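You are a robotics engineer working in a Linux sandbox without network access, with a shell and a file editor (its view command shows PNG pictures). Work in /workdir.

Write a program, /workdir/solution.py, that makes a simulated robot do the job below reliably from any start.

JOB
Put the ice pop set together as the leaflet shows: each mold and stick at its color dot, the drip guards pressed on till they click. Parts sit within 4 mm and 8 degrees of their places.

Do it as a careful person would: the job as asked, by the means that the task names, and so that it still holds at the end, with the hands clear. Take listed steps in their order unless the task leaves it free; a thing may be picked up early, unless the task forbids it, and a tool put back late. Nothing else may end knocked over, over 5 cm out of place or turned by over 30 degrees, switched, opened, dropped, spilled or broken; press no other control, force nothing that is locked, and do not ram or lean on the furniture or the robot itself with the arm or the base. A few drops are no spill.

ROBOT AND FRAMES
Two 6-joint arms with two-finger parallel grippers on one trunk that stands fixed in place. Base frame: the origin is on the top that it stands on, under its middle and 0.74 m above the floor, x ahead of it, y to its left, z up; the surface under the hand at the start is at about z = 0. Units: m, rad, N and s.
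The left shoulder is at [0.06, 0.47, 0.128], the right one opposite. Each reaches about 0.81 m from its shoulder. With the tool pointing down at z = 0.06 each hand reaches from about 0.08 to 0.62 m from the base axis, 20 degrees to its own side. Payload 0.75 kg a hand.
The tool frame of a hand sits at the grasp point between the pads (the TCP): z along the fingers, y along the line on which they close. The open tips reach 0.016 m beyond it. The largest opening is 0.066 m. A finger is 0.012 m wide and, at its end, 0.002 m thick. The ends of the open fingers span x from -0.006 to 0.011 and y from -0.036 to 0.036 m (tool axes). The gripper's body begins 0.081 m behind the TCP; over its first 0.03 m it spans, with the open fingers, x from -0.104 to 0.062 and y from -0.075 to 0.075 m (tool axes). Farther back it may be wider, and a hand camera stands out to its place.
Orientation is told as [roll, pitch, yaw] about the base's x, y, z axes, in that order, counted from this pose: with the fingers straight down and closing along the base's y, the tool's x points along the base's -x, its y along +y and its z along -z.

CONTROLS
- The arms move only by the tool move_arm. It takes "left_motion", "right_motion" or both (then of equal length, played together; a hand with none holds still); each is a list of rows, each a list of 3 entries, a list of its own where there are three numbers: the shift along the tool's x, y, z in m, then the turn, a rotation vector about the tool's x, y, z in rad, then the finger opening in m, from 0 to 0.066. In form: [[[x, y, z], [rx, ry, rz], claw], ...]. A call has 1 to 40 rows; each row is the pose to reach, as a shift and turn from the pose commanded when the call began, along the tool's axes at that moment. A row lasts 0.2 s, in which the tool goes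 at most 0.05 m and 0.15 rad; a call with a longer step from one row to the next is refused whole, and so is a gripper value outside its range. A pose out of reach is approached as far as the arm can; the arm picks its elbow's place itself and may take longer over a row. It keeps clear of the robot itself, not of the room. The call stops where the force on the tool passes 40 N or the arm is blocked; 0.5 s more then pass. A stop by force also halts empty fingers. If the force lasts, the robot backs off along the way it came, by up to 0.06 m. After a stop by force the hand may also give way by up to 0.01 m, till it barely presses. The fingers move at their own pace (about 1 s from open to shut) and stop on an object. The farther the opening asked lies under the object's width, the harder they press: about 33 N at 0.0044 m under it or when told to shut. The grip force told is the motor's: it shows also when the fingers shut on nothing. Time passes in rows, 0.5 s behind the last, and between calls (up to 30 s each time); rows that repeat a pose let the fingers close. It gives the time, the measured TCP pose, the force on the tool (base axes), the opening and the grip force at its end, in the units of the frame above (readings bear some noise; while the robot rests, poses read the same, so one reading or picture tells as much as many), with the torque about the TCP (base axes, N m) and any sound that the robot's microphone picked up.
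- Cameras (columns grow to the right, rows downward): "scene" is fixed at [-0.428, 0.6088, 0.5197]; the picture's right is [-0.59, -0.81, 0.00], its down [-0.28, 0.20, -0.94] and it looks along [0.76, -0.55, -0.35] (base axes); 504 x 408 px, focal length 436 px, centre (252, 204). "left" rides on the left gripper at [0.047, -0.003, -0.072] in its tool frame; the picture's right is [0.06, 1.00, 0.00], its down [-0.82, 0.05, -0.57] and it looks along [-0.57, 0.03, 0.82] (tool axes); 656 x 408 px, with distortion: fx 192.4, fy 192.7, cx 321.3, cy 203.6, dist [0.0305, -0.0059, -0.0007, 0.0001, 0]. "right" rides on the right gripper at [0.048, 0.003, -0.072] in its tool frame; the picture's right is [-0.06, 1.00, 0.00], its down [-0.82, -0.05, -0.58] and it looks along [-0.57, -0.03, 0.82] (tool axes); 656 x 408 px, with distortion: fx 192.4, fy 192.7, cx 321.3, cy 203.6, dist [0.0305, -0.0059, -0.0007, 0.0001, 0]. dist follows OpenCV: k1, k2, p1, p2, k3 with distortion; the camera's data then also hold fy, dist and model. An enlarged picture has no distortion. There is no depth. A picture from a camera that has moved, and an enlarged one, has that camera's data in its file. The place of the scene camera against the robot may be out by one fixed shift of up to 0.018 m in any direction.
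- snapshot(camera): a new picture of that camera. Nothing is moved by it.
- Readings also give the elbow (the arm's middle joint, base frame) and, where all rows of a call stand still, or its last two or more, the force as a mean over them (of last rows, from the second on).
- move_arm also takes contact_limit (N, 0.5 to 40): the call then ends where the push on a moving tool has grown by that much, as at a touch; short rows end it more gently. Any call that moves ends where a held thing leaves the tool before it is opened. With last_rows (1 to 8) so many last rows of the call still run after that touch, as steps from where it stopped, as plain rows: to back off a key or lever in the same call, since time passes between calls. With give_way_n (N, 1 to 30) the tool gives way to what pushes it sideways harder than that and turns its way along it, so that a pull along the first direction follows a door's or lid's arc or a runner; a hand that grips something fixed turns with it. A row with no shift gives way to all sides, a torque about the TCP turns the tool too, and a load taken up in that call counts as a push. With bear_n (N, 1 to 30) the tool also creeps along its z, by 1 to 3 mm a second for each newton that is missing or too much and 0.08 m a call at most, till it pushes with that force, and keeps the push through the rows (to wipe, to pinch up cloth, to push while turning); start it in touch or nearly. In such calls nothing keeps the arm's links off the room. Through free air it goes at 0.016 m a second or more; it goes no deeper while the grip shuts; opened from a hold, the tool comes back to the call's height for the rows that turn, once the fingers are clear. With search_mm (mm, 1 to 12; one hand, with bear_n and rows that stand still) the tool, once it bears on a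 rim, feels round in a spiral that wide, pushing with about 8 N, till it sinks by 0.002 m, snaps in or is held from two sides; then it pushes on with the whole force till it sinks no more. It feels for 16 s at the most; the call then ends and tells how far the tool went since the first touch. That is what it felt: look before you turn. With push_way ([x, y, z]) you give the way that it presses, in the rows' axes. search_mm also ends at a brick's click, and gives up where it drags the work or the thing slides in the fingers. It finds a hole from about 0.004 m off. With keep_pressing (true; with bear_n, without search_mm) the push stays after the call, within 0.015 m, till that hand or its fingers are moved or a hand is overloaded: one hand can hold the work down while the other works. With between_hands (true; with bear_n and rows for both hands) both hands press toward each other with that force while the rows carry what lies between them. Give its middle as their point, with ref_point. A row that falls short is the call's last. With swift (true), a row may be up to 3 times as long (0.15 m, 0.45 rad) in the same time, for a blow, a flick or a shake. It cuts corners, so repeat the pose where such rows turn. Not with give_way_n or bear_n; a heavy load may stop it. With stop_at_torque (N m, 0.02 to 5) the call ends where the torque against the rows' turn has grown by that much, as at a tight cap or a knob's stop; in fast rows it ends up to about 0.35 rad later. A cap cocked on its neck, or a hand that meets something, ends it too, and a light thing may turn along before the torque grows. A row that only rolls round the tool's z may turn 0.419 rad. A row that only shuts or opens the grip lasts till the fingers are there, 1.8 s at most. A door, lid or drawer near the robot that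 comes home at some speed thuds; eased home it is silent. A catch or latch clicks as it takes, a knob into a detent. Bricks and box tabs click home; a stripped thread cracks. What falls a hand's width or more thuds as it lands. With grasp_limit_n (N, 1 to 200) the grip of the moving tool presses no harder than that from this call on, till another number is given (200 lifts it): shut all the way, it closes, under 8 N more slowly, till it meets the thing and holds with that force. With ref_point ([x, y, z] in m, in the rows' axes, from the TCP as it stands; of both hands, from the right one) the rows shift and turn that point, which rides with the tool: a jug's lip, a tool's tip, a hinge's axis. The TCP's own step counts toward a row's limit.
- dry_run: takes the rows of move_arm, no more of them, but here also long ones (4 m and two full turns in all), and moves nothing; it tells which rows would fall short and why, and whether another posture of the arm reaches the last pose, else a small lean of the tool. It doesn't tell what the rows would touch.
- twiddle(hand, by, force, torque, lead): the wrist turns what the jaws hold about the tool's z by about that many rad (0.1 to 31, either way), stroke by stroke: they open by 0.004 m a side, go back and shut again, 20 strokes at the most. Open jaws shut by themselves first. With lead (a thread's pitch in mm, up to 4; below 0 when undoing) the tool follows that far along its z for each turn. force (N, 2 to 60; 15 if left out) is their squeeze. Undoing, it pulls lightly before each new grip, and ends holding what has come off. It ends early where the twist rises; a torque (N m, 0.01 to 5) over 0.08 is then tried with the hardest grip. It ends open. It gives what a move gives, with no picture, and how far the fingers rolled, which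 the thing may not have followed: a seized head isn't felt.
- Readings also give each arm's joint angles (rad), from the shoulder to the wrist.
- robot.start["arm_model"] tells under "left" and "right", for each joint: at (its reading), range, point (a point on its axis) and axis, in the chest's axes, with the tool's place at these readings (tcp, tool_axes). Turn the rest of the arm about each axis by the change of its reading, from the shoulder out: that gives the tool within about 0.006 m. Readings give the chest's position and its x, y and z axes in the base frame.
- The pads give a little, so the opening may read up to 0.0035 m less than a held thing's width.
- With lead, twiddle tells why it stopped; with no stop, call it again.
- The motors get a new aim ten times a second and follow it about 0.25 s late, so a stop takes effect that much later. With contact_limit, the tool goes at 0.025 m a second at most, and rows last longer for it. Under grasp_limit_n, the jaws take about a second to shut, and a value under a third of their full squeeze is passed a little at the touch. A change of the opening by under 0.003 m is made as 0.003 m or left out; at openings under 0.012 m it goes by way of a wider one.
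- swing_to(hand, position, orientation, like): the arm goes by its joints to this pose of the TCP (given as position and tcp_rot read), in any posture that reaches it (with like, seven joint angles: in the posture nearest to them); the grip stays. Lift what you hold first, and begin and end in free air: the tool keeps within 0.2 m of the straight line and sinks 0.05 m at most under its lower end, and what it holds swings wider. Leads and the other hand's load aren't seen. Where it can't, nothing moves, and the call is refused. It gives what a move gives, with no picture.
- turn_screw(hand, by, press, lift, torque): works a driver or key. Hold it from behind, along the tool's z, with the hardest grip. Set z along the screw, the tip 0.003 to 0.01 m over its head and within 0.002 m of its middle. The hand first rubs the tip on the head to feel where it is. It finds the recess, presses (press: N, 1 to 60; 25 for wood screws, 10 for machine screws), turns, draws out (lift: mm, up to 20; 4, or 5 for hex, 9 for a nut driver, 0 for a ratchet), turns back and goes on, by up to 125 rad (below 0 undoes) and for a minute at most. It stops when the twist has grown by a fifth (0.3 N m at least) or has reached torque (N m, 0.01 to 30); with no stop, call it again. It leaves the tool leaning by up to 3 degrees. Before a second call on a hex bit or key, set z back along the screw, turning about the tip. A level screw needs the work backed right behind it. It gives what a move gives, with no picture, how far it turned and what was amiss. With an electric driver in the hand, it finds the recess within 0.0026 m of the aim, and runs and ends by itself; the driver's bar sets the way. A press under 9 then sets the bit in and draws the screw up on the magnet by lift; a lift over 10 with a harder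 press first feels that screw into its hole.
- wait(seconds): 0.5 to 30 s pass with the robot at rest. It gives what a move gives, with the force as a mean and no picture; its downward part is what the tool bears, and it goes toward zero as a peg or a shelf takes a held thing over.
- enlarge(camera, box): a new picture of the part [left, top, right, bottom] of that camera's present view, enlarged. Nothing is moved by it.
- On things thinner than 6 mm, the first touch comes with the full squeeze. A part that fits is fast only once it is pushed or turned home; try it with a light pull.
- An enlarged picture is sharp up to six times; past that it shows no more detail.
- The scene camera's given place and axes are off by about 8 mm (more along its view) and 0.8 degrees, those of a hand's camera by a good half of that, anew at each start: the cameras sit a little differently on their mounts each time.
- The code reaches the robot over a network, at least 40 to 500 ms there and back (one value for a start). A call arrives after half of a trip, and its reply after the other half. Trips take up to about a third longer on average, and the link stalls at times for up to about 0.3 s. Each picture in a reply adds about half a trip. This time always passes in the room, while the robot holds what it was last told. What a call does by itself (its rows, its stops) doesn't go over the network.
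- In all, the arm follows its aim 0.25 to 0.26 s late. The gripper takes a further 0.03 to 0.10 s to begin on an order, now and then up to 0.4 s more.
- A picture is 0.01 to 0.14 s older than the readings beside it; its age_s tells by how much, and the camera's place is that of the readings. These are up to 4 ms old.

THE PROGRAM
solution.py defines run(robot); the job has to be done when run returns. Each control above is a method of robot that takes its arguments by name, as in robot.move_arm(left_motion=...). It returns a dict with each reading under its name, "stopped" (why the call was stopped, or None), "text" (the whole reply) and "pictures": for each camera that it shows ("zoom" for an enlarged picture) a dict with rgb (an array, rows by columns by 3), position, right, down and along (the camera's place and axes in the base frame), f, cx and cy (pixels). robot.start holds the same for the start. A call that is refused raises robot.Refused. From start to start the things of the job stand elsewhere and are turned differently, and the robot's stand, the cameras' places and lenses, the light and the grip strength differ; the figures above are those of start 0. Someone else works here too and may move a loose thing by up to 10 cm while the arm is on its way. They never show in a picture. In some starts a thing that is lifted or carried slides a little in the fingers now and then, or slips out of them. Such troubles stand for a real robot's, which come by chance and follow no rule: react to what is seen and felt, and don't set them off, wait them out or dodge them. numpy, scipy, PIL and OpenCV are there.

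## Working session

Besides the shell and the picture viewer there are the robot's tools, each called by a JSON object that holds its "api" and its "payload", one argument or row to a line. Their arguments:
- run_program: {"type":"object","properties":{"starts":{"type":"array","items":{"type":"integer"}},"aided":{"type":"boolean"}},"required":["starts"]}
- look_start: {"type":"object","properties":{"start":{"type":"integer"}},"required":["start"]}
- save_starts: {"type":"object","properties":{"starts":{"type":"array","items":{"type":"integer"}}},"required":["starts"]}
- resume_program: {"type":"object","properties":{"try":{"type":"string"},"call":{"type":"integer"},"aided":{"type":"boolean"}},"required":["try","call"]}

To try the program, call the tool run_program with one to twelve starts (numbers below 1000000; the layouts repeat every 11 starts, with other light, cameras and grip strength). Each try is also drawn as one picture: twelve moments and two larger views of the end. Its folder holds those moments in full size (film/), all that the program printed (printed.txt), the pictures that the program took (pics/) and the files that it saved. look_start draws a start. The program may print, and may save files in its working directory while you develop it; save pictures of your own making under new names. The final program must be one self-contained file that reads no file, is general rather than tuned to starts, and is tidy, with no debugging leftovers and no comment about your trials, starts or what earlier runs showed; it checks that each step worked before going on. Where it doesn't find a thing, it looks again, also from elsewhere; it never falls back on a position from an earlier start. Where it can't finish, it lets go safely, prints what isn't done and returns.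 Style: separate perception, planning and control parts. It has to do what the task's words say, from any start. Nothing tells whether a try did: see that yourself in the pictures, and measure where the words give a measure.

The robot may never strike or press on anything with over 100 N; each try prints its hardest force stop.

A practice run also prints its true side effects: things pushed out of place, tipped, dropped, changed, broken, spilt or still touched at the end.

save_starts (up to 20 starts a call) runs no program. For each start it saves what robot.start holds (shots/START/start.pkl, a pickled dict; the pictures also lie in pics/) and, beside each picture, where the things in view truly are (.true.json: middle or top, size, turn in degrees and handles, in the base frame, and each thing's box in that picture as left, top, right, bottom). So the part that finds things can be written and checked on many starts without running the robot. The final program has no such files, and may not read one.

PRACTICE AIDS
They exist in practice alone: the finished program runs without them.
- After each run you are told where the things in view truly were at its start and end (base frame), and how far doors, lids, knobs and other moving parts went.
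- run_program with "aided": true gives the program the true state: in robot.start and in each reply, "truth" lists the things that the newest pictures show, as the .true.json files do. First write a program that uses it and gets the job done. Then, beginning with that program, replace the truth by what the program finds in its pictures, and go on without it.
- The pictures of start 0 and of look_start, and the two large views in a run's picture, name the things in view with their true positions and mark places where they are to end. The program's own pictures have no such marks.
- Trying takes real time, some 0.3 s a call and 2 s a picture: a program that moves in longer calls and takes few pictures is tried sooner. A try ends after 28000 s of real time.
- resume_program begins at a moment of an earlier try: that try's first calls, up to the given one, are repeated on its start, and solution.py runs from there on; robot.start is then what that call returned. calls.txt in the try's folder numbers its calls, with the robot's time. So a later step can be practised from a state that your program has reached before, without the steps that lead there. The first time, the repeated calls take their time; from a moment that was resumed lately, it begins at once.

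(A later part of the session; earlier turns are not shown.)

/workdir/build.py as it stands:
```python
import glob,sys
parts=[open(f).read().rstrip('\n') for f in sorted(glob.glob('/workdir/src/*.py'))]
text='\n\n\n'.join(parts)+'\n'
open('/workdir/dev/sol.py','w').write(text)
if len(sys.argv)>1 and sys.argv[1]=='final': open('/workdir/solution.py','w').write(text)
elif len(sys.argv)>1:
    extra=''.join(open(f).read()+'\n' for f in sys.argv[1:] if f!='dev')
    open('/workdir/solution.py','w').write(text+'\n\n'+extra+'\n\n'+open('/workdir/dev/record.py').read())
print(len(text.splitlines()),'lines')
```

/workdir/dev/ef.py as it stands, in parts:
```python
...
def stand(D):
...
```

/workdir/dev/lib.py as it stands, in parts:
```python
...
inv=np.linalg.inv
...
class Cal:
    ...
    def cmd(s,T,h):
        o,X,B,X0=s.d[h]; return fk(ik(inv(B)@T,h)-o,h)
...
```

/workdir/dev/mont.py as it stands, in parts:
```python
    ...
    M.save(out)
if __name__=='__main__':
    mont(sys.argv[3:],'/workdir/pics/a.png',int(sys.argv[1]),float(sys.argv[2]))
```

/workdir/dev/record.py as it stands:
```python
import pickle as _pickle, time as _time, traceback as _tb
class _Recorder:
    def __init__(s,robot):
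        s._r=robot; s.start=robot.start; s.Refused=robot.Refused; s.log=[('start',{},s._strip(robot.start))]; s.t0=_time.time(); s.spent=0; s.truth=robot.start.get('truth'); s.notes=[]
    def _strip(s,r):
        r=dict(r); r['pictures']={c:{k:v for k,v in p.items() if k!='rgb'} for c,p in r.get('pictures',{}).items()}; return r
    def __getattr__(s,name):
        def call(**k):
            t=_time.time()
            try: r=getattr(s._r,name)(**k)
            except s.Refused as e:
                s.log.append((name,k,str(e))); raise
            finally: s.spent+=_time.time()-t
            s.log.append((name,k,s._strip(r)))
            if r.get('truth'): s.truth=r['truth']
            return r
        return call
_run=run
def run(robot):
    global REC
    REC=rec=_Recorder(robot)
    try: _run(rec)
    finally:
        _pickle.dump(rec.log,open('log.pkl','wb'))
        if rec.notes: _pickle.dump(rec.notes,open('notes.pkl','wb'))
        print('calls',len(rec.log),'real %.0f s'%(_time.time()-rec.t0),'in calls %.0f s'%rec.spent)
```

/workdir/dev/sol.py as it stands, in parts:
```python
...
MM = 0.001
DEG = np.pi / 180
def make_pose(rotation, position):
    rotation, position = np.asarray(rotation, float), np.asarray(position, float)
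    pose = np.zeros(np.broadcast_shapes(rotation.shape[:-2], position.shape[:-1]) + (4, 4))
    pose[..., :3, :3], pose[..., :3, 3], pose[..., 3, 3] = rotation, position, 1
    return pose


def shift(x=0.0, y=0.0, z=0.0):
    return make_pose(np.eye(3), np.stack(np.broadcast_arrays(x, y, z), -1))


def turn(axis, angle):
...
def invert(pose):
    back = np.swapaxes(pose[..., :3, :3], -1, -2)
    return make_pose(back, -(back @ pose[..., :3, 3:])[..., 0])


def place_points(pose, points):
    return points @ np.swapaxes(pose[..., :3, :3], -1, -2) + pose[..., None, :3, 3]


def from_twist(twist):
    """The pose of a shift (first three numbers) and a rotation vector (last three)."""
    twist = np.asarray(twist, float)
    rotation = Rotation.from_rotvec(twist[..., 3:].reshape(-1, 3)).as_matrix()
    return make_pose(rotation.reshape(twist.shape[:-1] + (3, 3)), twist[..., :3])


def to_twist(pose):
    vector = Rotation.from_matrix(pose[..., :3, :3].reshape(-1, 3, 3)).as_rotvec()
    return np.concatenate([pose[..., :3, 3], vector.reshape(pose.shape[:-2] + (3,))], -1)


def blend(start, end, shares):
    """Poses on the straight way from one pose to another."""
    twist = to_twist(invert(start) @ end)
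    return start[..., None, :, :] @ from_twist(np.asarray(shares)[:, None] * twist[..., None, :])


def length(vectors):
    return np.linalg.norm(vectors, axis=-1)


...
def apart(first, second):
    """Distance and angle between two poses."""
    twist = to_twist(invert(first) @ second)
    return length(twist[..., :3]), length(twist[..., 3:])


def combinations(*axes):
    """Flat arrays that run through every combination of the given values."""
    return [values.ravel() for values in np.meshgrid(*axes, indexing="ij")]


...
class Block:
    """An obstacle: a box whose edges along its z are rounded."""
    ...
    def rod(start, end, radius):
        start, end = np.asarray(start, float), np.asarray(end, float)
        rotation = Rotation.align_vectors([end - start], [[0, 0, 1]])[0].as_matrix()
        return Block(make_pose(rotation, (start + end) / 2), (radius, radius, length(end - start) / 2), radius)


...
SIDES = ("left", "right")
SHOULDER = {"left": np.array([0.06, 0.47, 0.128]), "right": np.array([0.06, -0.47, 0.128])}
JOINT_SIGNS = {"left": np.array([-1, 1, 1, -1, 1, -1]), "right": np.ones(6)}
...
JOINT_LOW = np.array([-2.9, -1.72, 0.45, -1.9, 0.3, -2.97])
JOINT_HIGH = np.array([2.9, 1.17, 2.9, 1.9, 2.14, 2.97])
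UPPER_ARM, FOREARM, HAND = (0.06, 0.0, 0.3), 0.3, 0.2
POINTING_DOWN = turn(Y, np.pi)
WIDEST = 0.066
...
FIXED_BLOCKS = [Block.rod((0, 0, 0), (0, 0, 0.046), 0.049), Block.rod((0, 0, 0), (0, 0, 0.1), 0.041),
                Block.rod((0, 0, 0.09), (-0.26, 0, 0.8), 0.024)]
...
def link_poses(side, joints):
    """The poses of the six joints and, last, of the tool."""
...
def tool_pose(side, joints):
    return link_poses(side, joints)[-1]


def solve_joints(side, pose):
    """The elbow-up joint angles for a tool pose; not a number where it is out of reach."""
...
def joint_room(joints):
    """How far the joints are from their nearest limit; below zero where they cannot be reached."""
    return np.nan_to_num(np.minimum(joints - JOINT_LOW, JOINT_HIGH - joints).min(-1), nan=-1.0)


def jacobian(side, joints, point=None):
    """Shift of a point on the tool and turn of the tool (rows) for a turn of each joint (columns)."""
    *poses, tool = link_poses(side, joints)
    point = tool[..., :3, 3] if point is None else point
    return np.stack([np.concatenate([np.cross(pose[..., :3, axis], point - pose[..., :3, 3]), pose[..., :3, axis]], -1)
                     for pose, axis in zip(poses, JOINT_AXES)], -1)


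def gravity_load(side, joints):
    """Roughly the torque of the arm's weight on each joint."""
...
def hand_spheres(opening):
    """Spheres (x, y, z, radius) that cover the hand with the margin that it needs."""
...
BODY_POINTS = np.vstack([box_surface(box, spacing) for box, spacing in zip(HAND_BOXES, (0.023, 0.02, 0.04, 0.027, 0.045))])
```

```bash
cd /workdir
cat > src/f_planning.py <<'E'
# ---------------------------------------------------------------------------------------------------------------------
# Planning
# ---------------------------------------------------------------------------------------------------------------------

AMPLE = 0.03


class Surroundings:
    """What one arm has to keep clear of."""

    def __init__(self, calibration, blocks, ground=None):
        self.calibration, self.ground = calibration, ground
        self.blocks = FIXED_BLOCKS + list(blocks)

    def sphere_gaps(self, points, radii):
        """For each row of spheres the least gap to anything, up to what counts as ample."""
        radii = np.broadcast_to(radii, points.shape[:-1]).ravel()
        flat = points.reshape(-1, 3)
        gaps = np.minimum(flat[:, Z] - radii - (self.ground.height(flat) if self.ground else 0), AMPLE)
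        lowest = np.argsort(flat[:, Z])
        x, y, z = flat[lowest].T.copy()
        for block in self.blocks:
            centre, extent = block.pose[:3, 3], np.abs(block.pose[:3, :3]) @ block.half + radii.max() + AMPLE
            below = slice(np.searchsorted(z, centre[Z] + extent[Z]))
            near = lowest[below][(np.abs(x[below] - centre[X]) < extent[X]) & (np.abs(y[below] - centre[Y]) < extent[Y])]
            gaps[near] = np.minimum(gaps[near], block.distance(flat[near]) - radii[near])
        return gaps.reshape(points.shape[:-1]).min(-1)

    def clearance(self, joints, opening, load=None):
        """The least gap of arm, hand and load (spheres in the tool's frame) in each posture; -1 if out of reach."""
        joints = np.asarray(joints)
        gaps = np.full(joints.shape[:-1], -1.0)
        reached = joint_room(joints) > 0
        if not reached.any():
            return gaps
        _, upper, fore, _, _, _, tool = self.calibration.links(joints[reached])
        spheres = hand_spheres(opening) if load is None else np.vstack([hand_spheres(opening), load])
        arm = np.concatenate([place_points(upper, np.linspace((0, 0, 0.2), (0, 0, 0.3), 3)),
                              place_points(fore, np.linspace((0, 0, 0), (FOREARM, 0, 0), 8))], 1)
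        body = place_points(invert(fore) @ tool, BODY_POINTS[BODY_POINTS[:, Z] > -0.14])
        body[..., X] -= np.clip(body[..., X], 0, FOREARM)
        gaps[reached] = np.min([self.sphere_gaps(place_points(tool, spheres[:, :3]), spheres[:, 3]),
                                self.sphere_gaps(arm, 0.045), 3 * (length(body).min(-1) - 0.035)], 0)
        return gaps

    def straight(self, start, goal):
        """Joint angles along the straight way of the tool between two postures."""
        first, last = self.calibration.tool(start), self.calibration.tool(goal)
        distance, angle = apart(first, last)
        shares = np.linspace(0, 1, 2 + int(max(distance / 0.008, angle / 0.05)))
        return self.calibration.joints(blend(first, last, shares))

    def route(self, start, goal, opening, load=None):
        """An arch of joint angles from one posture to another that keeps clear of everything, or None."""
        ends = np.array([start, goal])
        motion = jacobian(self.calibration.side, ends) * np.array([1, 1, 1, 0.15, 0.15, 0.15])[:, None]
        spread = np.swapaxes(motion, 1, 2) @ np.linalg.inv(motion @ np.swapaxes(motion, 1, 2) + 0.002 * np.eye(6))
        share = np.linspace(0, 1, 12 + int(np.abs(ends[1] - ends[0]).max() / 0.06))[:, None]
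        at_ends = self.clearance(np.clip(ends, JOINT_LOW + 1e-6, JOINT_HIGH - 1e-6), opening, load) - 2 * MM
        wanted = np.minimum(np.minimum(at_ends[0] + 0.05 * share[:, 0], at_ends[1] + 0.05 * (1 - share[:, 0])), 0.02)
        random = np.random.default_rng(0)
        for attempt in range(150):
            rise = np.zeros((2, 6))
            rise[:, Z] = 0.05 * attempt if attempt < 6 else random.uniform(0, 0.35, 2)
            if attempt >= 6:
                rise[:, :2] = random.normal(0, 0.08, (2, 2))
            inner = np.clip(ends + (spread @ rise[..., None])[..., 0], JOINT_LOW + 0.01, JOINT_HIGH - 0.01)
            path = ((1 - share) ** 3 * ends[0] + 3 * share * (1 - share) ** 2 * inner[0]
                    + 3 * share ** 2 * (1 - share) * inner[1] + share ** 3 * ends[1])
            checked = np.clip(path, JOINT_LOW + 1e-6, JOINT_HIGH - 1e-6)
            if (self.clearance(checked, opening, load) >= wanted).all():
                return path
        return None


def arm_blocks(calibration, joints):
    """An arm at rest as obstacles for the other one."""
    shoulder, upper, fore, _, wrist, _, tool = calibration.links(joints)
    bend = (upper @ shift(0, 0, UPPER_ARM[Z] + 0.03))[:3, 3]
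    return [Block.rod(shoulder[:3, 3], bend, 0.06), Block.rod(fore[:3, 3], wrist[:3, 3], 0.06),
            Block(tool @ shift(-0.028, 0, -0.115), (0.11, 0.1, 0.14))]


def viewing_poses(target, distances, leans):
    """Tool poses all round that have a point in the part of the hand camera's picture that the fingers leave free."""
    distance, lean, heading, roll = combinations(distances, leans, np.arange(8) * 45 * DEG, np.arange(12) * 30 * DEG)
    distinct = (lean > 0) | (heading == 0)
    return (shift(*target) @ turn(Z, heading) @ turn(Y, lean) @ turn(Z, roll - heading) @ POINTING_DOWN
            @ shift(-0.03, 0, -distance))[distinct]
E
cat > src/e_calibration.py <<'E'
class Calibration:
    """Where an arm truly is for its readings: offsets of its joints, of its camera's mount and of its base."""
    SPREAD = np.array([0.02, 0.02, 0.02, 0.05, 0.03, 0.03] + [0.005] * 3 + [0.008] * 3 + [0.003] * 3 + [0.006] * 3)

    def __init__(self, side, mount, errors=np.zeros(18)):
        self.side, self.mount = side, mount
        self.adopt(errors)

    def adopt(self, errors):
        self.errors = errors
        self.base = shift(*SHOULDER[self.side]) @ from_twist(errors[12:]) @ shift(*-SHOULDER[self.side])
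        self.eye = self.mount @ from_twist(errors[6:12])

    def links(self, joints):
        return [self.base @ pose for pose in link_poses(self.side, joints + self.errors[:6])]

    def tool(self, joints):
        return self.base @ tool_pose(self.side, joints + self.errors[:6])

    def camera(self, joints):
        return self.tool(joints) @ self.eye

    def joints(self, tool):
        return solve_joints(self.side, invert(self.base) @ tool) - self.errors[:6]

    def sensitivity(self, joints, subject):
        """How a subject seems to shift and turn (in its own frame) in the camera for each of the errors."""
        seen = invert(self.camera(joints)) @ subject
        changed = [Calibration(self.side, self.mount, self.errors + step).camera(joints) for step in 1e-5 * np.eye(18)]
        return np.moveaxis(to_twist(invert(seen) @ invert(np.array(changed)) @ subject), 0, -1) / 1e-5
E
cat > src/h_control.py <<'E'
# ---------------------------------------------------------------------------------------------------------------------
# Control
# ---------------------------------------------------------------------------------------------------------------------


class Play:
    """Learns how far each joint's aim has to lead the joint, against its sag and against its friction.

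    A joint's lead is: a local bias + a constant + sag * load + heading * (friction + growth * |load|).
    """

    def __init__(self, side):
        self.side = side
        self.terms = np.zeros((6, 5))
        self.terms[:, 2] = [0, -0.0025, -0.002, 0, 0, 0]
        self.terms[:, 3] = [0.0022, 0.009, 0.008, 0.0015, 0.003, 0.003]
        self.terms[:, 4] = [0, 0.0012, 0, 0, 0, 0]
        spread = np.array([[1, 2, 0, 1, 0], [3, 5, 1, 4, 0.6], [2, 5, 1, 3, 0.6],
                           [1, 2, 2, 1, 0], [2, 3, 2, 2, 0], [1, 2, 0, 2, 0]]) * 1e-3
        self.doubt = spread[:, :, None] ** 2 * np.eye(5)
        self.noise = np.array([0.7, 1.5, 1.5, 1, 1.5, 1]) * 1e-3

    def factors(self, joints, heading):
        load = gravity_load(self.side, joints)
        return np.stack(np.broadcast_arrays(1.0, 1.0, load, heading, heading * np.abs(load)), -1)

    def lead(self, joints, heading):
        return (self.factors(joints, heading) * self.terms).sum(-1)

    def learn(self, joints, heading, miss, travel):
        """Takes in by how much the joints missed their goal at the end of a move."""
        fading = np.exp(-travel / 0.5)
        self.terms[:, 0] *= fading
        self.doubt[:, 0, :] *= fading
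        self.doubt[:, :, 0] *= fading
        self.doubt[:, 0, 0] += self.noise ** 2 * (2 * (1 - fading ** 2) + 0.3)
        factors = self.factors(joints, heading)
        for joint in np.flatnonzero(heading):
            link = self.doubt[joint] @ factors[joint]
            gain = link / (factors[joint] @ link + self.noise[joint] ** 2)
            self.terms[joint] += gain * miss[joint]
            self.doubt[joint] -= np.outer(gain, link)


class Link:
    """The calls to the robot and its newest readings."""

    def __init__(self, robot):
        self.robot, self.readings = robot, robot.start

    def call(self, name, **arguments):
        reply = getattr(self.robot, name)(**arguments)
        if "left_position" in reply:
            self.readings = reply
        return reply


class Arm:
    """Moves one arm by its joint angles as they read."""

    def __init__(self, link, side):
        self.link, self.side, self.play = link, side, Play(side)
        self.opening, self.sounds = WIDEST, []
        mount = invert(self.read_pose()) @ camera_pose(link.readings["pictures"][side])
        self.calibration = Calibration(side, mount)
        self.aim = None

    def read(self, name):
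        return np.array(self.link.readings[f"{self.side}_{name}"])

    def read_pose(self):
        return make_pose(Rotation.from_euler("xyz", self.read("tcp_rot")).as_matrix(), self.read("position")) @ POINTING_DOWN

    def joints(self):
        """The joint readings, refined by the position, which is told more finely."""
        joints = self.read("joint angles")[[0, 1, 3, 4, 5, 6]] * JOINT_SIGNS[self.side]
        motion = jacobian(self.side, joints)[:3]
        miss = self.read("position") - tool_pose(self.side, joints)[:3, 3]
        return joints + motion.T @ np.linalg.solve(motion @ motion.T + 0.005 * np.eye(3), miss)

    def tool(self):
        return self.calibration.tool(self.joints())

    def anchor(self):
        """Sets the commanded pose, from which all rows count, to a known one that holds the arm where it is."""
        joints = self.joints()
        self.aim = tool_pose(self.side, joints + self.play.lead(joints, 0))
        angles = Rotation.from_matrix((self.aim @ POINTING_DOWN)[:3, :3]).as_euler("xyz")
        try:
            self.link.call("swing_to", hand=self.side, position=self.aim[:3, 3].tolist(), orientation=angles.tolist(),
                           like=self.read("joint angles").tolist())
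        except self.link.robot.Refused:
            pass

    def send(self, aims):
        """Plays a row for each of these joint aims; tells whether they all ran."""
        if self.aim is None:
            self.anchor()
        poses = [self.aim]
        for pose in tool_pose(self.side, aims):
            distance, angle = apart(poses[-1], pose)
            count = 1 + int(max(distance / 0.047, angle / 0.14))
            poses.extend(blend(poses[-1], pose, np.arange(1, count + 1) / count))
        for first in range(1, len(poses), 40):
            twists = to_twist(invert(self.aim) @ np.array(poses[first:first + 40]))
            rows = [[twist[:3].tolist(), twist[3:].tolist(), self.opening] for twist in twists]
            reply = self.link.call("move_arm", **{f"{self.side}_motion": rows})
            self.aim = self.aim @ from_twist(twists[-1])
            self.sounds.append(str(reply.get("heard", "")))
            if reply["stopped"]:
                self.aim = self.read_pose()
                return False
            if "short by" in reply["text"]:
                self.anchor()
                return False
        return True

    def follow(self, path, step=0.03, learn=True):
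        """Follows joint angles, about a step a row, and comes to rest at the last; tells whether it got through."""
        start = self.joints()
        path = np.vstack([start, path])
        tools = tool_pose(self.side, path)
        distance, angle = apart(tools[:-1], tools[1:])
        progress = np.concatenate([[0], np.cumsum(np.maximum(distance / step, angle / min(0.12, 6 * step)) + 1e-9)])
        pace = np.cumsum([0.6] + [1] * int(progress[-1]) + [0.5, 0.15])
        goals = np.stack([np.interp(pace / pace[-1] * progress[-1], progress, angles) for angles in path.T], -1)
        here, headings = start, [np.zeros(6)]
        for goal in goals:
            moves = np.abs(goal - here) > 4e-4
            headings.append(np.where(moves, np.sign(goal - here), headings[-1]))
            here = np.where(moves, goal, here)
        goals = np.vstack([goals] + 3 * [goals[-1]])
        headings = np.array(headings[1:] + 2 * [headings[-1]] + [np.zeros(6)])
        done = self.send(goals + self.play.lead(goals, headings))
        if done and learn:
            self.play.learn(goals[-1], headings[-2], goals[-1] - self.joints(), length(goals[-1] - start))
        return done

    def grip(self, opening):
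        self.opening = float(np.clip(opening, 0, WIDEST))
        self.link.call("move_arm", **{f"{self.side}_motion": [[[0, 0, 0], [0, 0, 0], self.opening]]})
E
cat > src/d_perception.py <<'E'
def camera_pose(picture):
    axes = Rotation.from_matrix(np.column_stack([picture["right"], picture["down"], picture["along"]]))
    return make_pose(axes.as_matrix(), picture["position"])
E
cat > dev/x_data.py <<'E'
SURVEY=[(0.36,0.33,0),(0.40,0.30,90),(0.38,0.16,90),(0.30,0.10,0),(0.27,0.10,-90),(0.15,0.13,-90),(0.16,0.24,0),(0.12,0.24,-180),(-0.06,0.23,-180),(-0.08,0.25,-90)]
def run(robot):
    link=Link(robot); arms={s:Arm(link,s) for s in SIDES}
    T={t['name']:t for t in robot.start['truth']}
    def around(a,extra=[]):
        o=arms['left' if a.side=='right' else 'right']
        return Surroundings(a.calibration,arm_blocks(o.calibration,o.joints())+[Block(shift(0.2,0,0.06),(0.6,0.36,0.06))]+extra)
    def go(a,q):
        p=around(a).route(a.joints(),q,a.opening)
        if p is None: print('no route'); return False
        ok=a.follow(p); robot.notes.append((len(robot.log),a.side,q,a.joints()))
        return ok
    def park(a):
        s=1 if a.side=='left' else -1
        go(a,a.calibration.joints(shift(0.30,0.5*s,0.32)@POINTING_DOWN))
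    for a in arms.values(): a.anchor()
    for a in arms.values(): park(a)
    for a in arms.values():
        s=1 if a.side=='left' else -1
        for x,y,yaw in SURVEY:
            q=a.calibration.joints(shift(x,y*s,0.3)@turn(Z,yaw*s*DEG)@POINTING_DOWN)
            if around(a).clearance(q[None],WIDEST)[0]<0.005: print('skip',x,y,yaw,q); continue
            go(a,q); link.call('snapshot',camera=a.side)
            T.update({t['name']:t for t in robot.truth})
        st=T['ice pop stand']; stand=shift(*st['centre'])@turn(Z,st['yaw']*DEG)
        poses=viewing_poses(stand[:3,3],[0.17,0.23],np.array([0,20,38])*DEG)
        qs=a.calibration.joints(poses)
        qs=qs[(around(a).clearance(qs,WIDEST)>0.02)&(joint_room(qs)>0.1)]
        S=a.calibration.sensitivity(qs,stand)/np.array([.0005,.0005,.001,.005,.003,.002])[:,None]
        S=np.concatenate([S,np.broadcast_to(np.eye(6)[:,[0,1,5]]/np.array([.0005,.0005,.001,.005,.003,.002])[:,None],(len(qs),6,3))],-1)
        info=np.diag(1/np.r_[Calibration.SPREAD,.01,.01,.05]**2); add=np.swapaxes(S,1,2)@S; chosen=[]
        for k in range(9):
            i=np.argmax(np.linalg.slogdet(info+add)[1]); chosen.append(i); info=info+add[i]; add[i]=0
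        while chosen:
            i=min(chosen,key=lambda i:np.abs(qs[i]-a.joints()).max()); chosen.remove(i)
            if go(a,qs[i]):
                link.call('snapshot',camera=a.side); link.call('enlarge',camera=a.side,box=[130,0,526,246])
        park(a)
E
python build.py dev dev/x_data.py; cat > dev/fake.py <<'E'
"""kinematic stand-in robot (no physics, blank pictures) to shake out planning code"""
import pickle, json, numpy as np, sol as S
from scipy.spatial.transform import Rotation
class Refused(Exception): pass
class Fake:
    Refused=Refused
    def __init__(s,n):
        s.start=pickle.load(open(f'/workdir/shots/{n}/start.pkl','rb')); T={}
        for c in ['scene','left','right']:
            for t in json.load(open(f'/workdir/shots/{n}/pics/000_{c}.true.json'))['things']: T[t['name'],tuple(t['centre'])]=t
        s.start['truth']=s.truth=list(T.values()); s.r=dict(s.start); s.notes=[]; s.log=[]; s.rows=0
        s.cmd={h:S.make_pose(Rotation.from_euler('xyz',s.r[h+'_tcp_rot']).as_matrix(),s.r[h+'_position'])@S.POINTING_DOWN for h in S.SIDES}
    def reply(s):
        for h,T in s.cmd.items():
            q=S.solve_joints(h,T)*S.JOINT_SIGNS[h]; assert np.isfinite(q).all()
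            s.r[h+'_joint angles']=list(np.insert(q,2,0)); s.r[h+'_position']=list(T[:3,3]); s.r[h+'_tcp_rot']=list(Rotation.from_matrix((T@S.POINTING_DOWN)[:3,:3]).as_euler('xyz'))
        return dict(s.r,text='',stopped=None)
    def move_arm(s,**k):
        for h in S.SIDES:
            if h+'_motion' in k:
                r=k[h+'_motion']; s.rows+=len(r); s.cmd[h]=s.cmd[h]@S.from_twist(r[-1][0]+r[-1][1])
        s.log.append(1); return s.reply()
    def swing_to(s,**k): return s.reply()
    def snapshot(s,**k): s.log.append(1); return {}
    def enlarge(s,**k): s.log.append(1); return {}
E
cd dev && python - <<'E'
import time,sol,fake
exec(open('x_data.py').read(),sol.__dict__)
sol.Play.learn=lambda *a:None; sol.Play.lead=lambda s,j,h:0*j
for n in [0,1,5,6]:
    t=time.time(); f=fake.Fake(n); sol.run(f); print(n,time.time()-t,len(f.log),f.rows)
E
```

```text
493 lines
no route
no route
no route
0 1.5048141479492188 96 727
no route
no route
no route
1 1.477954387664795 96 766
no route
no route
no route
no route
5 1.7732267379760742 96 701
no route
no route
no route
6 1.4536752700805664 95 729
```

```bash
cd /workdir/dev && sed -i "s/print('no route')/print('no route',a.side,a.joints().round(2),q.round(2),a.calibration.tool(q)[:3,3].round(2),around(a).clearance(np.array([a.joints(),q]),WIDEST))/" x_data.py && python - <<'E'
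import time,sol,fake
exec(open('x_data.py').read(),sol.__dict__)
sol.Play.learn=lambda *a:None; sol.Play.lead=lambda s,j,h:0*j
for n in [0,5]:
    t=time.time(); f=fake.Fake(n); sol.run(f); print(n,time.time()-t,len(f.log),f.rows)
E
```

```text
no route left [-0.46  0.1   1.2   0.    1.84 -2.04] [-0.77  0.39  0.78  0.    1.97 -2.34] [0.38 0.16 0.3 ] [0.03       0.01597908]
no route right [0.46 0.1  1.2  0.   1.84 2.03] [ 0.77  0.39  0.78 -0.    1.97  2.34] [ 0.38 -0.16  0.3 ] [0.03       0.01597908]
no route right [1.   0.37 0.82 0.   1.96 1.  ] [ 1.05  0.29  0.94  0.    1.92 -0.52] [ 0.27 -0.1   0.3 ] [0.02112618 0.03      ]
0 1.3866839408874512 96 727
no route left [-0.46  0.1   1.2   0.    1.84 -2.04] [-0.77  0.39  0.78  0.    1.97 -2.34] [0.38 0.16 0.3 ] [0.03       0.01597908]
no route left [-0.99  0.37  0.82  0.    1.96 -1.  ] [-1.05  0.29  0.94 -0.    1.92  0.52] [0.27 0.1  0.3 ] [0.02105584 0.03      ]
no route right [ 0.46  0.1   1.2  -0.    1.84  2.03] [ 0.77  0.39  0.78 -0.    1.97  2.34] [ 0.38 -0.16  0.3 ] [0.03       0.01597908]
no route right [ 1.    0.37  0.82 -0.    1.96  1.  ] [ 1.05  0.29  0.94  0.    1.92 -0.52] [ 0.27 -0.1   0.3 ] [0.02112618 0.03      ]
5 1.7384719848632812 96 701
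```

```bash
cd /workdir && python - <<'E'
s=open('src/f_planning.py').read()
s=s.replace("""        gaps[reached] = np.min([self.sphere_gaps(place_points(tool, spheres[:, :3]), spheres[:, 3]),
                                self.sphere_gaps(arm, 0.045), 3 * (length(body).min(-1) - 0.035)], 0)
""","""        least = np.minimum(self.sphere_gaps(place_points(tool, spheres[:, :3]), spheres[:, 3]), self.sphere_gaps(arm, 0.045))
        gaps[reached] = np.where(length(body).min(-1) > 0.035, least, -1.0)
""")
s=s.replace("""        random = np.random.default_rng(0)
        for attempt in range(150):""","""        random, tight = np.random.default_rng(0), []
        for attempt in range(120):""")
s=s.replace("""            checked = np.clip(path, JOINT_LOW + 1e-6, JOINT_HIGH - 1e-6)
            if (self.clearance(checked, opening, load) >= wanted).all():
                return path
        return None
""","""            gaps = self.clearance(np.clip(path, JOINT_LOW + 1e-6, JOINT_HIGH - 1e-6), opening, load)
            if (gaps >= wanted).all():
                return path
            if gaps.min() > min(0, *at_ends):
                tight.append((np.maximum(wanted - gaps, 0).max(), path))
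        return min(tight, key=lambda option: option[0])[1] if tight else None
""")
open('src/f_planning.py','w').write(s)
E
python build.py dev dev/x_data.py; cd dev; python - <<'E'
import time,sol,fake
exec(open('x_data.py').read(),sol.__dict__)
sol.Play.learn=lambda *a:None; sol.Play.lead=lambda s,j,h:0*j
for n in range(11):
    t=time.time(); f=fake.Fake(n); sol.run(f); print(n,time.time()-t,len(f.log),f.rows)
E
```

```text
495 lines
0 0.5918693542480469 98 748
1 0.5516643524169922 100 826
2 0.5530164241790771 99 744
3 0.5494332313537598 98 787
4 0.5475997924804688 98 763
5 0.5430624485015869 100 741
6 0.5504477024078369 98 761
7 0.5442571640014648 98 755
8 0.5636606216430664 98 735
9 0.5803754329681396 98 749
10 0.5550644397735596 98 740
```

{"api": "run_program", "payload": {
  "starts": [22,23,28],
  "aided": true
}}

```text
start 22: the program ran to its end; ended at 207 s after 100 calls; force stops 0; side effects: none; picture: runs/015_start22/film.png
truly, at the start (base frame, m): ice pop stand middle [0.239, -0.045, 0.009], turned 107.0 degrees; ice pop mold middle [0.472, 0.3, 0.012], turned -170.0 degrees; ice pop stick middle [0.35, -0.318, 0.064], turned -90.0 degrees; ice pop mold middle [0.216, 0.189, 0.053], turned 94.0 degrees; ice pop stick middle [0.35, -0.444, 0.064], turned -90.0 degrees; ice pop mold middle [0.352, 0.158, 0.053], turned -90.0 degrees; ice pop stick middle [0.35, -0.256, 0.064], turned -90.0 degrees; ice pop mold middle [0.275, 0.279, 0.053], turned -139.0 degrees; ice pop stick middle [0.35, -0.382, 0.064], turned -90.0 degrees; drip guard middle [0.262, -0.239, 0.017], turned -179.0 degrees; drip guard middle [0.245, -0.319, 0.017], turned -90.0 degrees; drip guard middle [0.285, -0.392, 0.017], turned -124.0 degrees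; drip guard middle [0.201, -0.481, 0.013], turned -109.0 degrees; stick board middle [0.295, -0.35, 0.022], turned -90.0 degrees; leaflet middle [0.554, -0.396, 0.133], turned -89.0 degrees; mold board middle [0.3, 0.2, 0.012], turned -90.0 degrees
truly, at the end (base frame, m): ice pop stand middle [0.239, -0.045, 0.009], turned 107.0 degrees; ice pop mold middle [0.472, 0.3, 0.012], turned -170.0 degrees; ice pop stick middle [0.35, -0.318, 0.064], turned -90.0 degrees; ice pop mold middle [0.216, 0.189, 0.053], turned 94.0 degrees; ice pop stick middle [0.35, -0.444, 0.064], turned -90.0 degrees; ice pop mold middle [0.352, 0.158, 0.053], turned -90.0 degrees; ice pop stick middle [0.35, -0.256, 0.064], turned -90.0 degrees; ice pop mold middle [0.275, 0.279, 0.053], turned -139.0 degrees; ice pop stick middle [0.35, -0.382, 0.064], turned -90.0 degrees; drip guard middle [0.262, -0.239, 0.017], turned -179.0 degrees; drip guard middle [0.245, -0.319, 0.017], turned -90.0 degrees; drip guard middle [0.285, -0.392, 0.017], turned -124.0 degrees; drip guard middle [0.201, -0.481, 0.013], turned -109.0 degrees; stick board middle [0.295, -0.35, 0.022], turned -90.0 degrees; leaflet middle [0.554, -0.396, 0.133], turned -89.0 degrees; mold board middle [0.3, 0.2, 0.012], turned -90.0 degrees
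calls 101 real 214 s in calls 213 s

start 23: the program ran to its end; ended at 211 s after 102 calls; force stops 0; side effects: none; picture: runs/015_start23/film.png
truly, at the start (base frame, m): ice pop stand middle [0.22, -0.049, 0.009], turned 155.0 degrees; ice pop mold middle [0.367, 0.343, 0.012], turned -92.0 degrees; ice pop stick middle [0.356, -0.315, 0.064], turned -91.0 degrees; ice pop mold middle [0.128, 0.093, 0.012], turned -162.0 degrees; ice pop stick middle [0.354, -0.442, 0.064], turned -91.0 degrees; ice pop mold middle [0.304, 0.122, 0.053], turned 87.0 degrees; ice pop stick middle [0.357, -0.253, 0.064], turned -91.0 degrees; ice pop mold middle [0.123, 0.218, 0.012], turned 12.0 degrees; ice pop stick middle [0.355, -0.38, 0.064], turned -91.0 degrees; drip guard middle [0.252, -0.253, 0.017], turned -91.0 degrees; drip guard middle [0.251, -0.315, 0.017], turned -91.0 degrees; drip guard middle [0.25, -0.377, 0.017], turned -91.0 degrees; drip guard middle [0.215, -0.46, 0.017], turned -64.0 degrees; stick board middle [0.3, -0.347, 0.022], turned -91.0 degrees; mold board middle [0.295, 0.197, 0.012], turned -88.0 degrees; leaflet middle [0.578, -0.444, 0.133], turned -89.0 degrees
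truly, at the end (base frame, m): ice pop stand middle [0.22, -0.049, 0.009], turned 155.0 degrees; ice pop mold middle [0.367, 0.343, 0.012], turned -92.0 degrees; ice pop stick middle [0.356, -0.315, 0.064], turned -91.0 degrees; ice pop mold middle [0.128, 0.093, 0.012], turned -162.0 degrees; ice pop stick middle [0.354, -0.442, 0.064], turned -91.0 degrees; ice pop mold middle [0.304, 0.122, 0.053], turned 87.0 degrees; ice pop stick middle [0.357, -0.253, 0.064], turned -91.0 degrees; ice pop mold middle [0.123, 0.218, 0.012], turned 12.0 degrees; ice pop stick middle [0.355, -0.38, 0.064], turned -91.0 degrees; drip guard middle [0.252, -0.253, 0.017], turned -91.0 degrees; drip guard middle [0.251, -0.315, 0.017], turned -91.0 degrees; drip guard middle [0.25, -0.377, 0.017], turned -91.0 degrees; drip guard middle [0.215, -0.46, 0.017], turned -64.0 degrees; stick board middle [0.3, -0.347, 0.022], turned -91.0 degrees; leaflet middle [0.578, -0.444, 0.133], turned -89.0 degrees; mold board middle [0.295, 0.197, 0.012], turned -88.0 degrees
calls 103 real 215 s in calls 215 s

start 28: the program ran to its end; ended at 222 s after 100 calls; force stops 3, the hardest at 43 N; side effects: none; picture: runs/015_start28/film.png
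truly, at the start (base frame, m): ice pop stand middle [0.098, -0.107, 0.009], turned -119.0 degrees; ice pop mold middle [-0.118, 0.321, 0.012], turned -56.0 degrees; ice pop stick middle [0.358, -0.19, 0.064], turned -49.0 degrees; ice pop mold middle [0.05, 0.048, 0.023], turned 46.0 degrees; ice pop stick middle [0.44, -0.286, 0.064], turned -49.0 degrees; ice pop mold middle [0.126, 0.137, 0.012], turned -24.0 degrees; ice pop stick middle [0.318, -0.143, 0.064], turned -49.0 degrees; ice pop mold middle [-0.137, 0.127, 0.053], turned -44.0 degrees; ice pop stick middle [0.4, -0.239, 0.064], turned -49.0 degrees; drip guard middle [0.206, -0.225, 0.017], turned -169.0 degrees; drip guard middle [0.279, -0.259, 0.017], turned -49.0 degrees; drip guard middle [0.319, -0.306, 0.017], turned -49.0 degrees; drip guard middle [0.36, -0.353, 0.017], turned -49.0 degrees; stick board middle [0.337, -0.25, 0.022], turned -49.0 degrees; leaflet middle [0.549, -0.099, 0.133], turned -48.0 degrees
truly, at the end (base frame, m): ice pop stand middle [0.098, -0.107, 0.009], turned -119.0 degrees; ice pop mold middle [-0.118, 0.321, 0.012], turned -56.0 degrees; ice pop stick middle [0.358, -0.19, 0.064], turned -49.0 degrees; ice pop mold middle [0.05, 0.048, 0.023], turned 46.0 degrees; ice pop stick middle [0.44, -0.286, 0.064], turned -49.0 degrees; ice pop mold middle [0.126, 0.137, 0.012], turned -24.0 degrees; ice pop stick middle [0.318, -0.143, 0.064], turned -49.0 degrees; ice pop mold middle [-0.137, 0.127, 0.053], turned -44.0 degrees; ice pop stick middle [0.4, -0.239, 0.064], turned -49.0 degrees; drip guard middle [0.206, -0.225, 0.017], turned -169.0 degrees; drip guard middle [0.279, -0.259, 0.017], turned -49.0 degrees; drip guard middle [0.319, -0.306, 0.017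], turned -49.0 degrees; drip guard middle [0.36, -0.353, 0.017], turned -49.0 degrees; stick board middle [0.337, -0.25, 0.022], turned -49.0 degrees
calls 101 real 234 s in calls 233 s
```

```bash
cd /workdir/dev && cat > rl.py <<'E'
import pickle, numpy as np, cv2, os, sol as S
np.set_printoptions(precision=3,suppress=True,linewidth=170)
def load(run):
    return pickle.load(open(f'/workdir/runs/{run}/log.pkl','rb'))
def picture(run,L,i,cam=None):
    ps=L[i][2]['pictures']; cam=cam or list(ps)[0]; p=dict(ps[cam])
    p['rgb']=np.ascontiguousarray(cv2.imread(f'/workdir/runs/{run}/pics/{i:03d}_{cam}.png')[...,::-1]); return p
E
python - <<'E'
from rl import *
L=load('015_start28')
for i,(n,k,r) in enumerate(L):
    if n=='move_arm':
        h=list(k)[0].split('_')[0]
        if r['stopped']:
            print(i,len(k[h+'_motion']),r['stopped'],r[h+'_position'],r[h+'_joint angles'],r[h+'_wrist_force'])
            j=max(j for j in range(i) if L[j][0]=='move_arm'); print('   from',L[j][2][h+'_position'],L[j][2][h+'_joint angles'])
            print(np.array([x[0]+x[1] for x in k[h+'_motion']])[:8])
E
```

```text
5 11 stopped in row 4 (left hand): the force on the tool passed its limit at 40 N (the readings are from after the stop); the commanded pose is now the measured one [0.3175, 0.4659, 0.3207] [0.007, -0.291, 0.0, 1.566, 0.01, 1.871, -0.091] [9.4, -3.2, 6.5]
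   from [0.2955, 0.4865, 0.3156] [-0.084, -0.342, 0.0, 1.627, 0.017, 1.894, -0.216]
[[-0.013 -0.018  0.001  0.004  0.006  0.074]
 [-0.03  -0.041  0.003  0.002 -0.     0.051]
 [-0.044 -0.065  0.005  0.001 -0.007  0.028]
 [-0.055 -0.091  0.007  0.001 -0.014  0.006]
 [-0.063 -0.118  0.01   0.003 -0.02  -0.015]
 [-0.068 -0.145  0.014  0.005 -0.027 -0.035]
 [-0.07  -0.159  0.015  0.007 -0.029 -0.045]
 [-0.071 -0.164  0.016  0.007 -0.03  -0.047]]
7 19 stopped in row 4 (left hand): the force on the tool passed its limit at 43 N (the readings are from after the stop); the commanded pose is now the measured one [0.3193, 0.4555, 0.3285] [0.038, -0.284, 0.0, 1.531, 0.023, 1.883, 0.024] [3.7, -1.8, 4.9]
   from [0.3175, 0.4659, 0.3207] [0.007, -0.291, 0.0, 1.566, 0.01, 1.871, -0.091]
[[-0.012  0.005 -0.007 -0.014 -0.037 -0.117]
 [-0.021 -0.003 -0.007 -0.011 -0.039 -0.235]
 [-0.03  -0.012 -0.007 -0.008 -0.04  -0.352]
 [-0.039 -0.021 -0.006 -0.005 -0.041 -0.469]
 [-0.047 -0.03  -0.006 -0.002 -0.041 -0.587]
 [-0.056 -0.04  -0.005  0.001 -0.042 -0.704]
 [-0.064 -0.051 -0.003  0.004 -0.042 -0.821]
 [-0.071 -0.062 -0.002  0.008 -0.043 -0.939]]
9 19 stopped in row 3 (left hand): the force on the tool passed its limit at 40 N (the readings are from after the stop); the commanded pose is now the measured one [0.3262, 0.4429, 0.3358] [0.082, -0.26, 0.0, 1.484, 0.026, 1.894, 0.141] [9.1, -1.5, 7.3]
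   from [0.3193, 0.4555, 0.3285] [0.038, -0.284, 0.0, 1.531, 0.023, 1.883, 0.024]
[[-0.015 -0.    -0.009 -0.008 -0.041 -0.114]
 [-0.028 -0.015 -0.01  -0.005 -0.04  -0.226]
 [-0.04  -0.031 -0.011 -0.002 -0.039 -0.338]
 [-0.051 -0.049 -0.011  0.001 -0.038 -0.45 ]
 [-0.061 -0.067 -0.011  0.004 -0.037 -0.561]
 [-0.07  -0.087 -0.01   0.007 -0.036 -0.673]
 [-0.077 -0.108 -0.008  0.009 -0.035 -0.785]
 [-0.083 -0.129 -0.005  0.012 -0.033 -0.897]]
```

View /workdir/runs/015_start28/film.png

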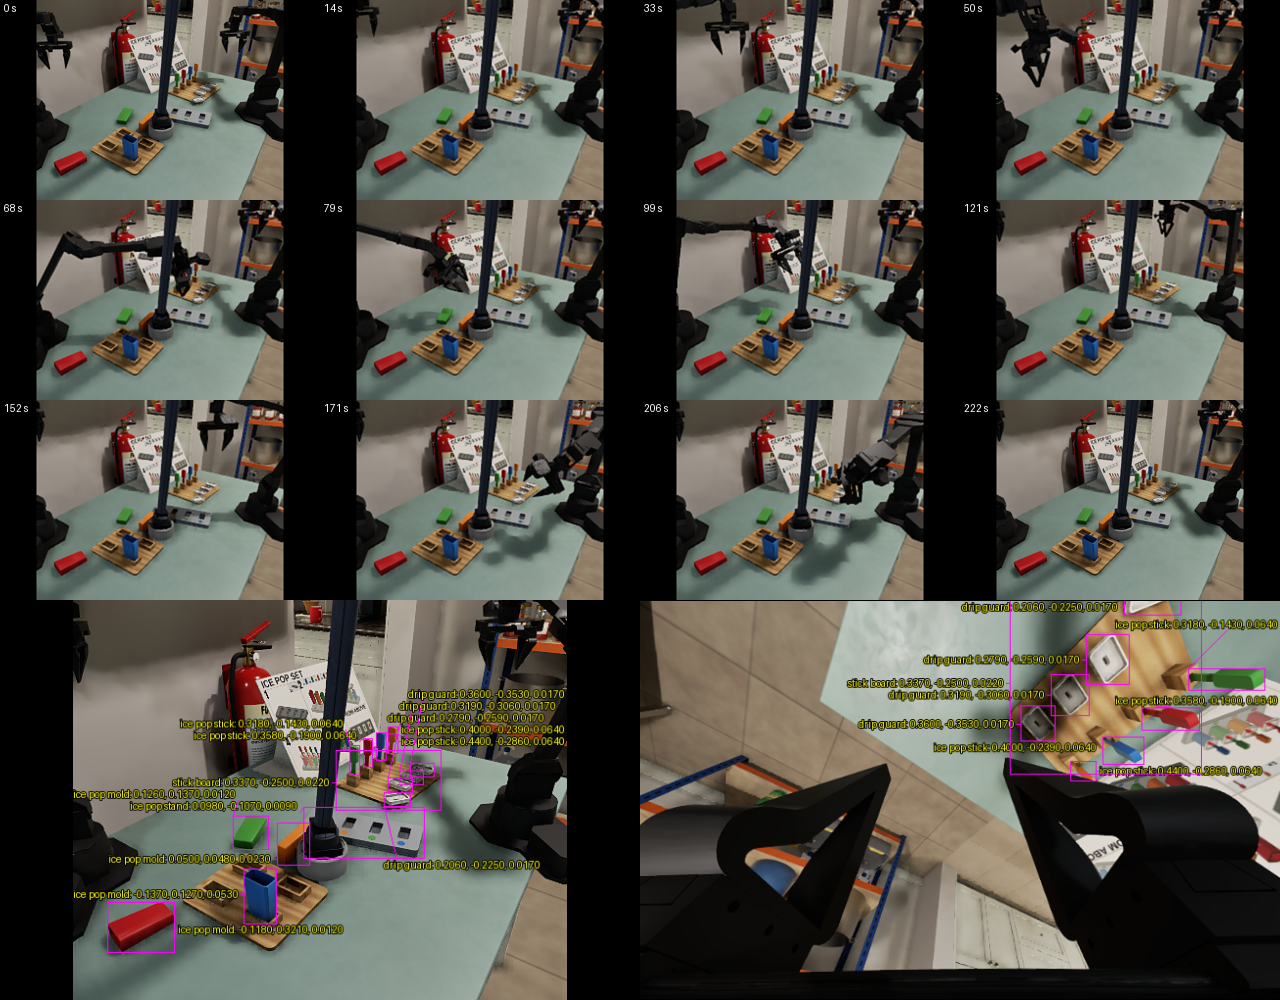

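```bash
cd /workdir/dev && cat > t9.py <<'E'
from rl import *
from scipy.spatial.transform import Rotation
def rp(r,h): return S.make_pose(Rotation.from_euler('xyz',r[h+'_tcp_rot']).as_matrix(),r[h+'_position'])@S.POINTING_DOWN
def moves(run):
    L=load(run); aim={}; last=L[0][2]
    for i,(n,k,r) in enumerate(L):
        if n=='swing_to': aim[k['hand']]=S.make_pose(Rotation.from_euler('xyz',k['orientation']).as_matrix(),k['position'])@S.POINTING_DOWN
        if n=='move_arm':
            h=list(k)[0].split('_')[0]
            P=aim[h]@S.from_twist(np.array([x[0]+x[1] for x in k[h+'_motion']])); q=S.solve_joints(h,np.concatenate([aim[h][None],P]))
            yield i,h,q,r,last
            aim[h]=rp(r,h) if r['stopped'] else P[-1]
        if isinstance(r,dict) and 'left_position' in r: last=r
if __name__=='__main__':
  for run in ['015_start28','015_start22']:
    out=[]
    for i,h,q,r,last in moves(run):
        v=np.diff(q,axis=0)[1:-4]/0.2
        if len(v)<2: continue
        tau=np.array([.4,2,3,.3,1,.05])*np.tanh(v/0.02)+np.array([5.76,20,18.5,1.78,2.28,1.2])*v
        J=S.jacobian(h,q[2:-4]); F=np.linalg.solve(np.swapaxes(J,1,2),tau[...,None])[...,0]
        f=S.length(F[:,:3]); j=f.argmax()
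        out.append((f.max(),i,h,j,v[j],bool(r['stopped']),np.abs(np.diff(q,axis=0)[0])))
    for o in sorted(out,key=lambda o:-o[0])[:12]: print(run,'%.0f'%o[0],*o[1:])
    print([ (round(o[0]),o[1],o[4]) for o in out if o[5]])
E
python t9.py
```

```text
015_start28 176 25 left 4 [ 0.225  0.358 -0.603  0.126  0.108 -0.181] False [0.01  0.025 0.073 0.004 0.023 0.038]
015_start28 154 57 right 3 [ 0.287  0.26  -0.386 -0.001  0.122  0.287] False [0.038 0.048 0.055 0.001 0.019 0.039]
015_start28 133 9 left 12 [-0.256  0.235 -0.263  0.008  0.031 -0.812] True [0.006 0.033 0.061 0.012 0.012 0.117]
015_start28 115 94 right 3 [-0.165  0.59  -0.67   0.129  0.391 -0.328] False [0.023 0.082 0.09  0.019 0.05  0.045]
015_start28 113 11 left 11 [-0.297  0.203 -0.216  0.009  0.021 -0.278] False [0.027 0.039 0.066 0.013 0.012 0.067]
015_start28 111 15 left 0 [-0.239 -0.263  0.351 -0.011 -0.094 -0.228] False [0.039 0.052 0.056 0.014 0.024 0.004]
015_start28 110 63 right 0 [ 0.242 -0.258  0.358 -0.015 -0.094  0.241] False [0.031 0.047 0.049 0.001 0.015 0.031]
015_start28 108 82 right 0 [-0.394 -0.308  0.466  0.325 -0.218  0.013] False [0.05  0.059 0.065 0.044 0.03  0.004]
015_start28 96 85 right 11 [ 0.109  0.267 -0.371 -0.051  0.185 -0.408] False [0.016 0.044 0.047 0.009 0.023 0.048]
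015_start28 92 43 left 4 [ 0.001  0.248 -0.461 -0.007  0.47   0.438] False [0.002 0.046 0.066 0.022 0.057 0.009]
015_start28 92 37 left 4 [-0.383 -0.454  0.606  0.438 -0.651 -0.882] False [0.032 0.053 0.062 0.037 0.057 0.029]
015_start28 88 28 left 0 [ 0.431 -0.046  0.253 -0.645 -0.136  0.503] False [0.061 0.018 0.039 0.07  0.017 0.007]
[(53, 5, array([-0.451,  0.235, -0.188,  0.015, -0.081, -0.565])), (53, 7, array([-0.16 ,  0.138, -0.129,  0.004, -0.011, -0.746])), (133, 9, array([-0.256,  0.235, -0.263,  0.008,  0.031, -0.812]))]
015_start22 234 85 right 0 [-0.342 -0.546  0.829  0.462 -0.607 -0.158] False [0.044 0.086 0.105 0.059 0.076 0.023]
015_start22 213 82 right 11 [-0.076  0.308 -0.496  0.117  0.368 -0.565] False [0.015 0.06  0.081 0.019 0.06  0.089]
015_start22 193 76 right 0 [-0.221 -0.255  0.313  0.203 -0.083  0.343] False [0.019 0.039 0.017 0.016 0.016 0.038]
015_start22 190 40 left 0 [-0.061 -0.317  0.28   0.08  -0.058  0.537] False [0.007 0.045 0.019 0.01  0.026 0.04 ]
015_start22 179 34 left 4 [ 0.124  0.522 -0.752 -0.056  0.615  0.288] False [0.017 0.077 0.093 0.009 0.074 0.038]
015_start22 172 25 left 15 [-0.087  0.418 -0.393  0.062 -0.044 -0.109] False [0.014 0.023 0.072 0.004 0.028 0.01 ]
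015_start22 157 9 left 3 [-0.284  0.263 -0.389  0.008  0.122 -0.283] False [0.038 0.051 0.057 0.    0.02  0.039]
015_start22 157 57 right 3 [ 0.283  0.266 -0.388 -0.002  0.122  0.285] False [0.04  0.045 0.055 0.    0.017 0.039]
015_start22 141 73 right 16 [-0.24   0.228 -0.148  0.058 -0.024 -0.236] False [0.032 0.044 0.077 0.007 0.041 0.029]
015_start22 136 31 left 0 [ 0.365 -0.305  0.486 -0.55  -0.397  0.24 ] False [0.045 0.049 0.061 0.071 0.05  0.031]
015_start22 125 91 right 3 [-0.095  0.594 -0.698 -0.035  0.588  0.131] False [0.013 0.087 0.091 0.007 0.071 0.02 ]
015_start22 113 63 right 0 [ 0.239 -0.263  0.371  0.007 -0.1    0.242] False [0.033 0.049 0.046 0.    0.014 0.033]
[]
```

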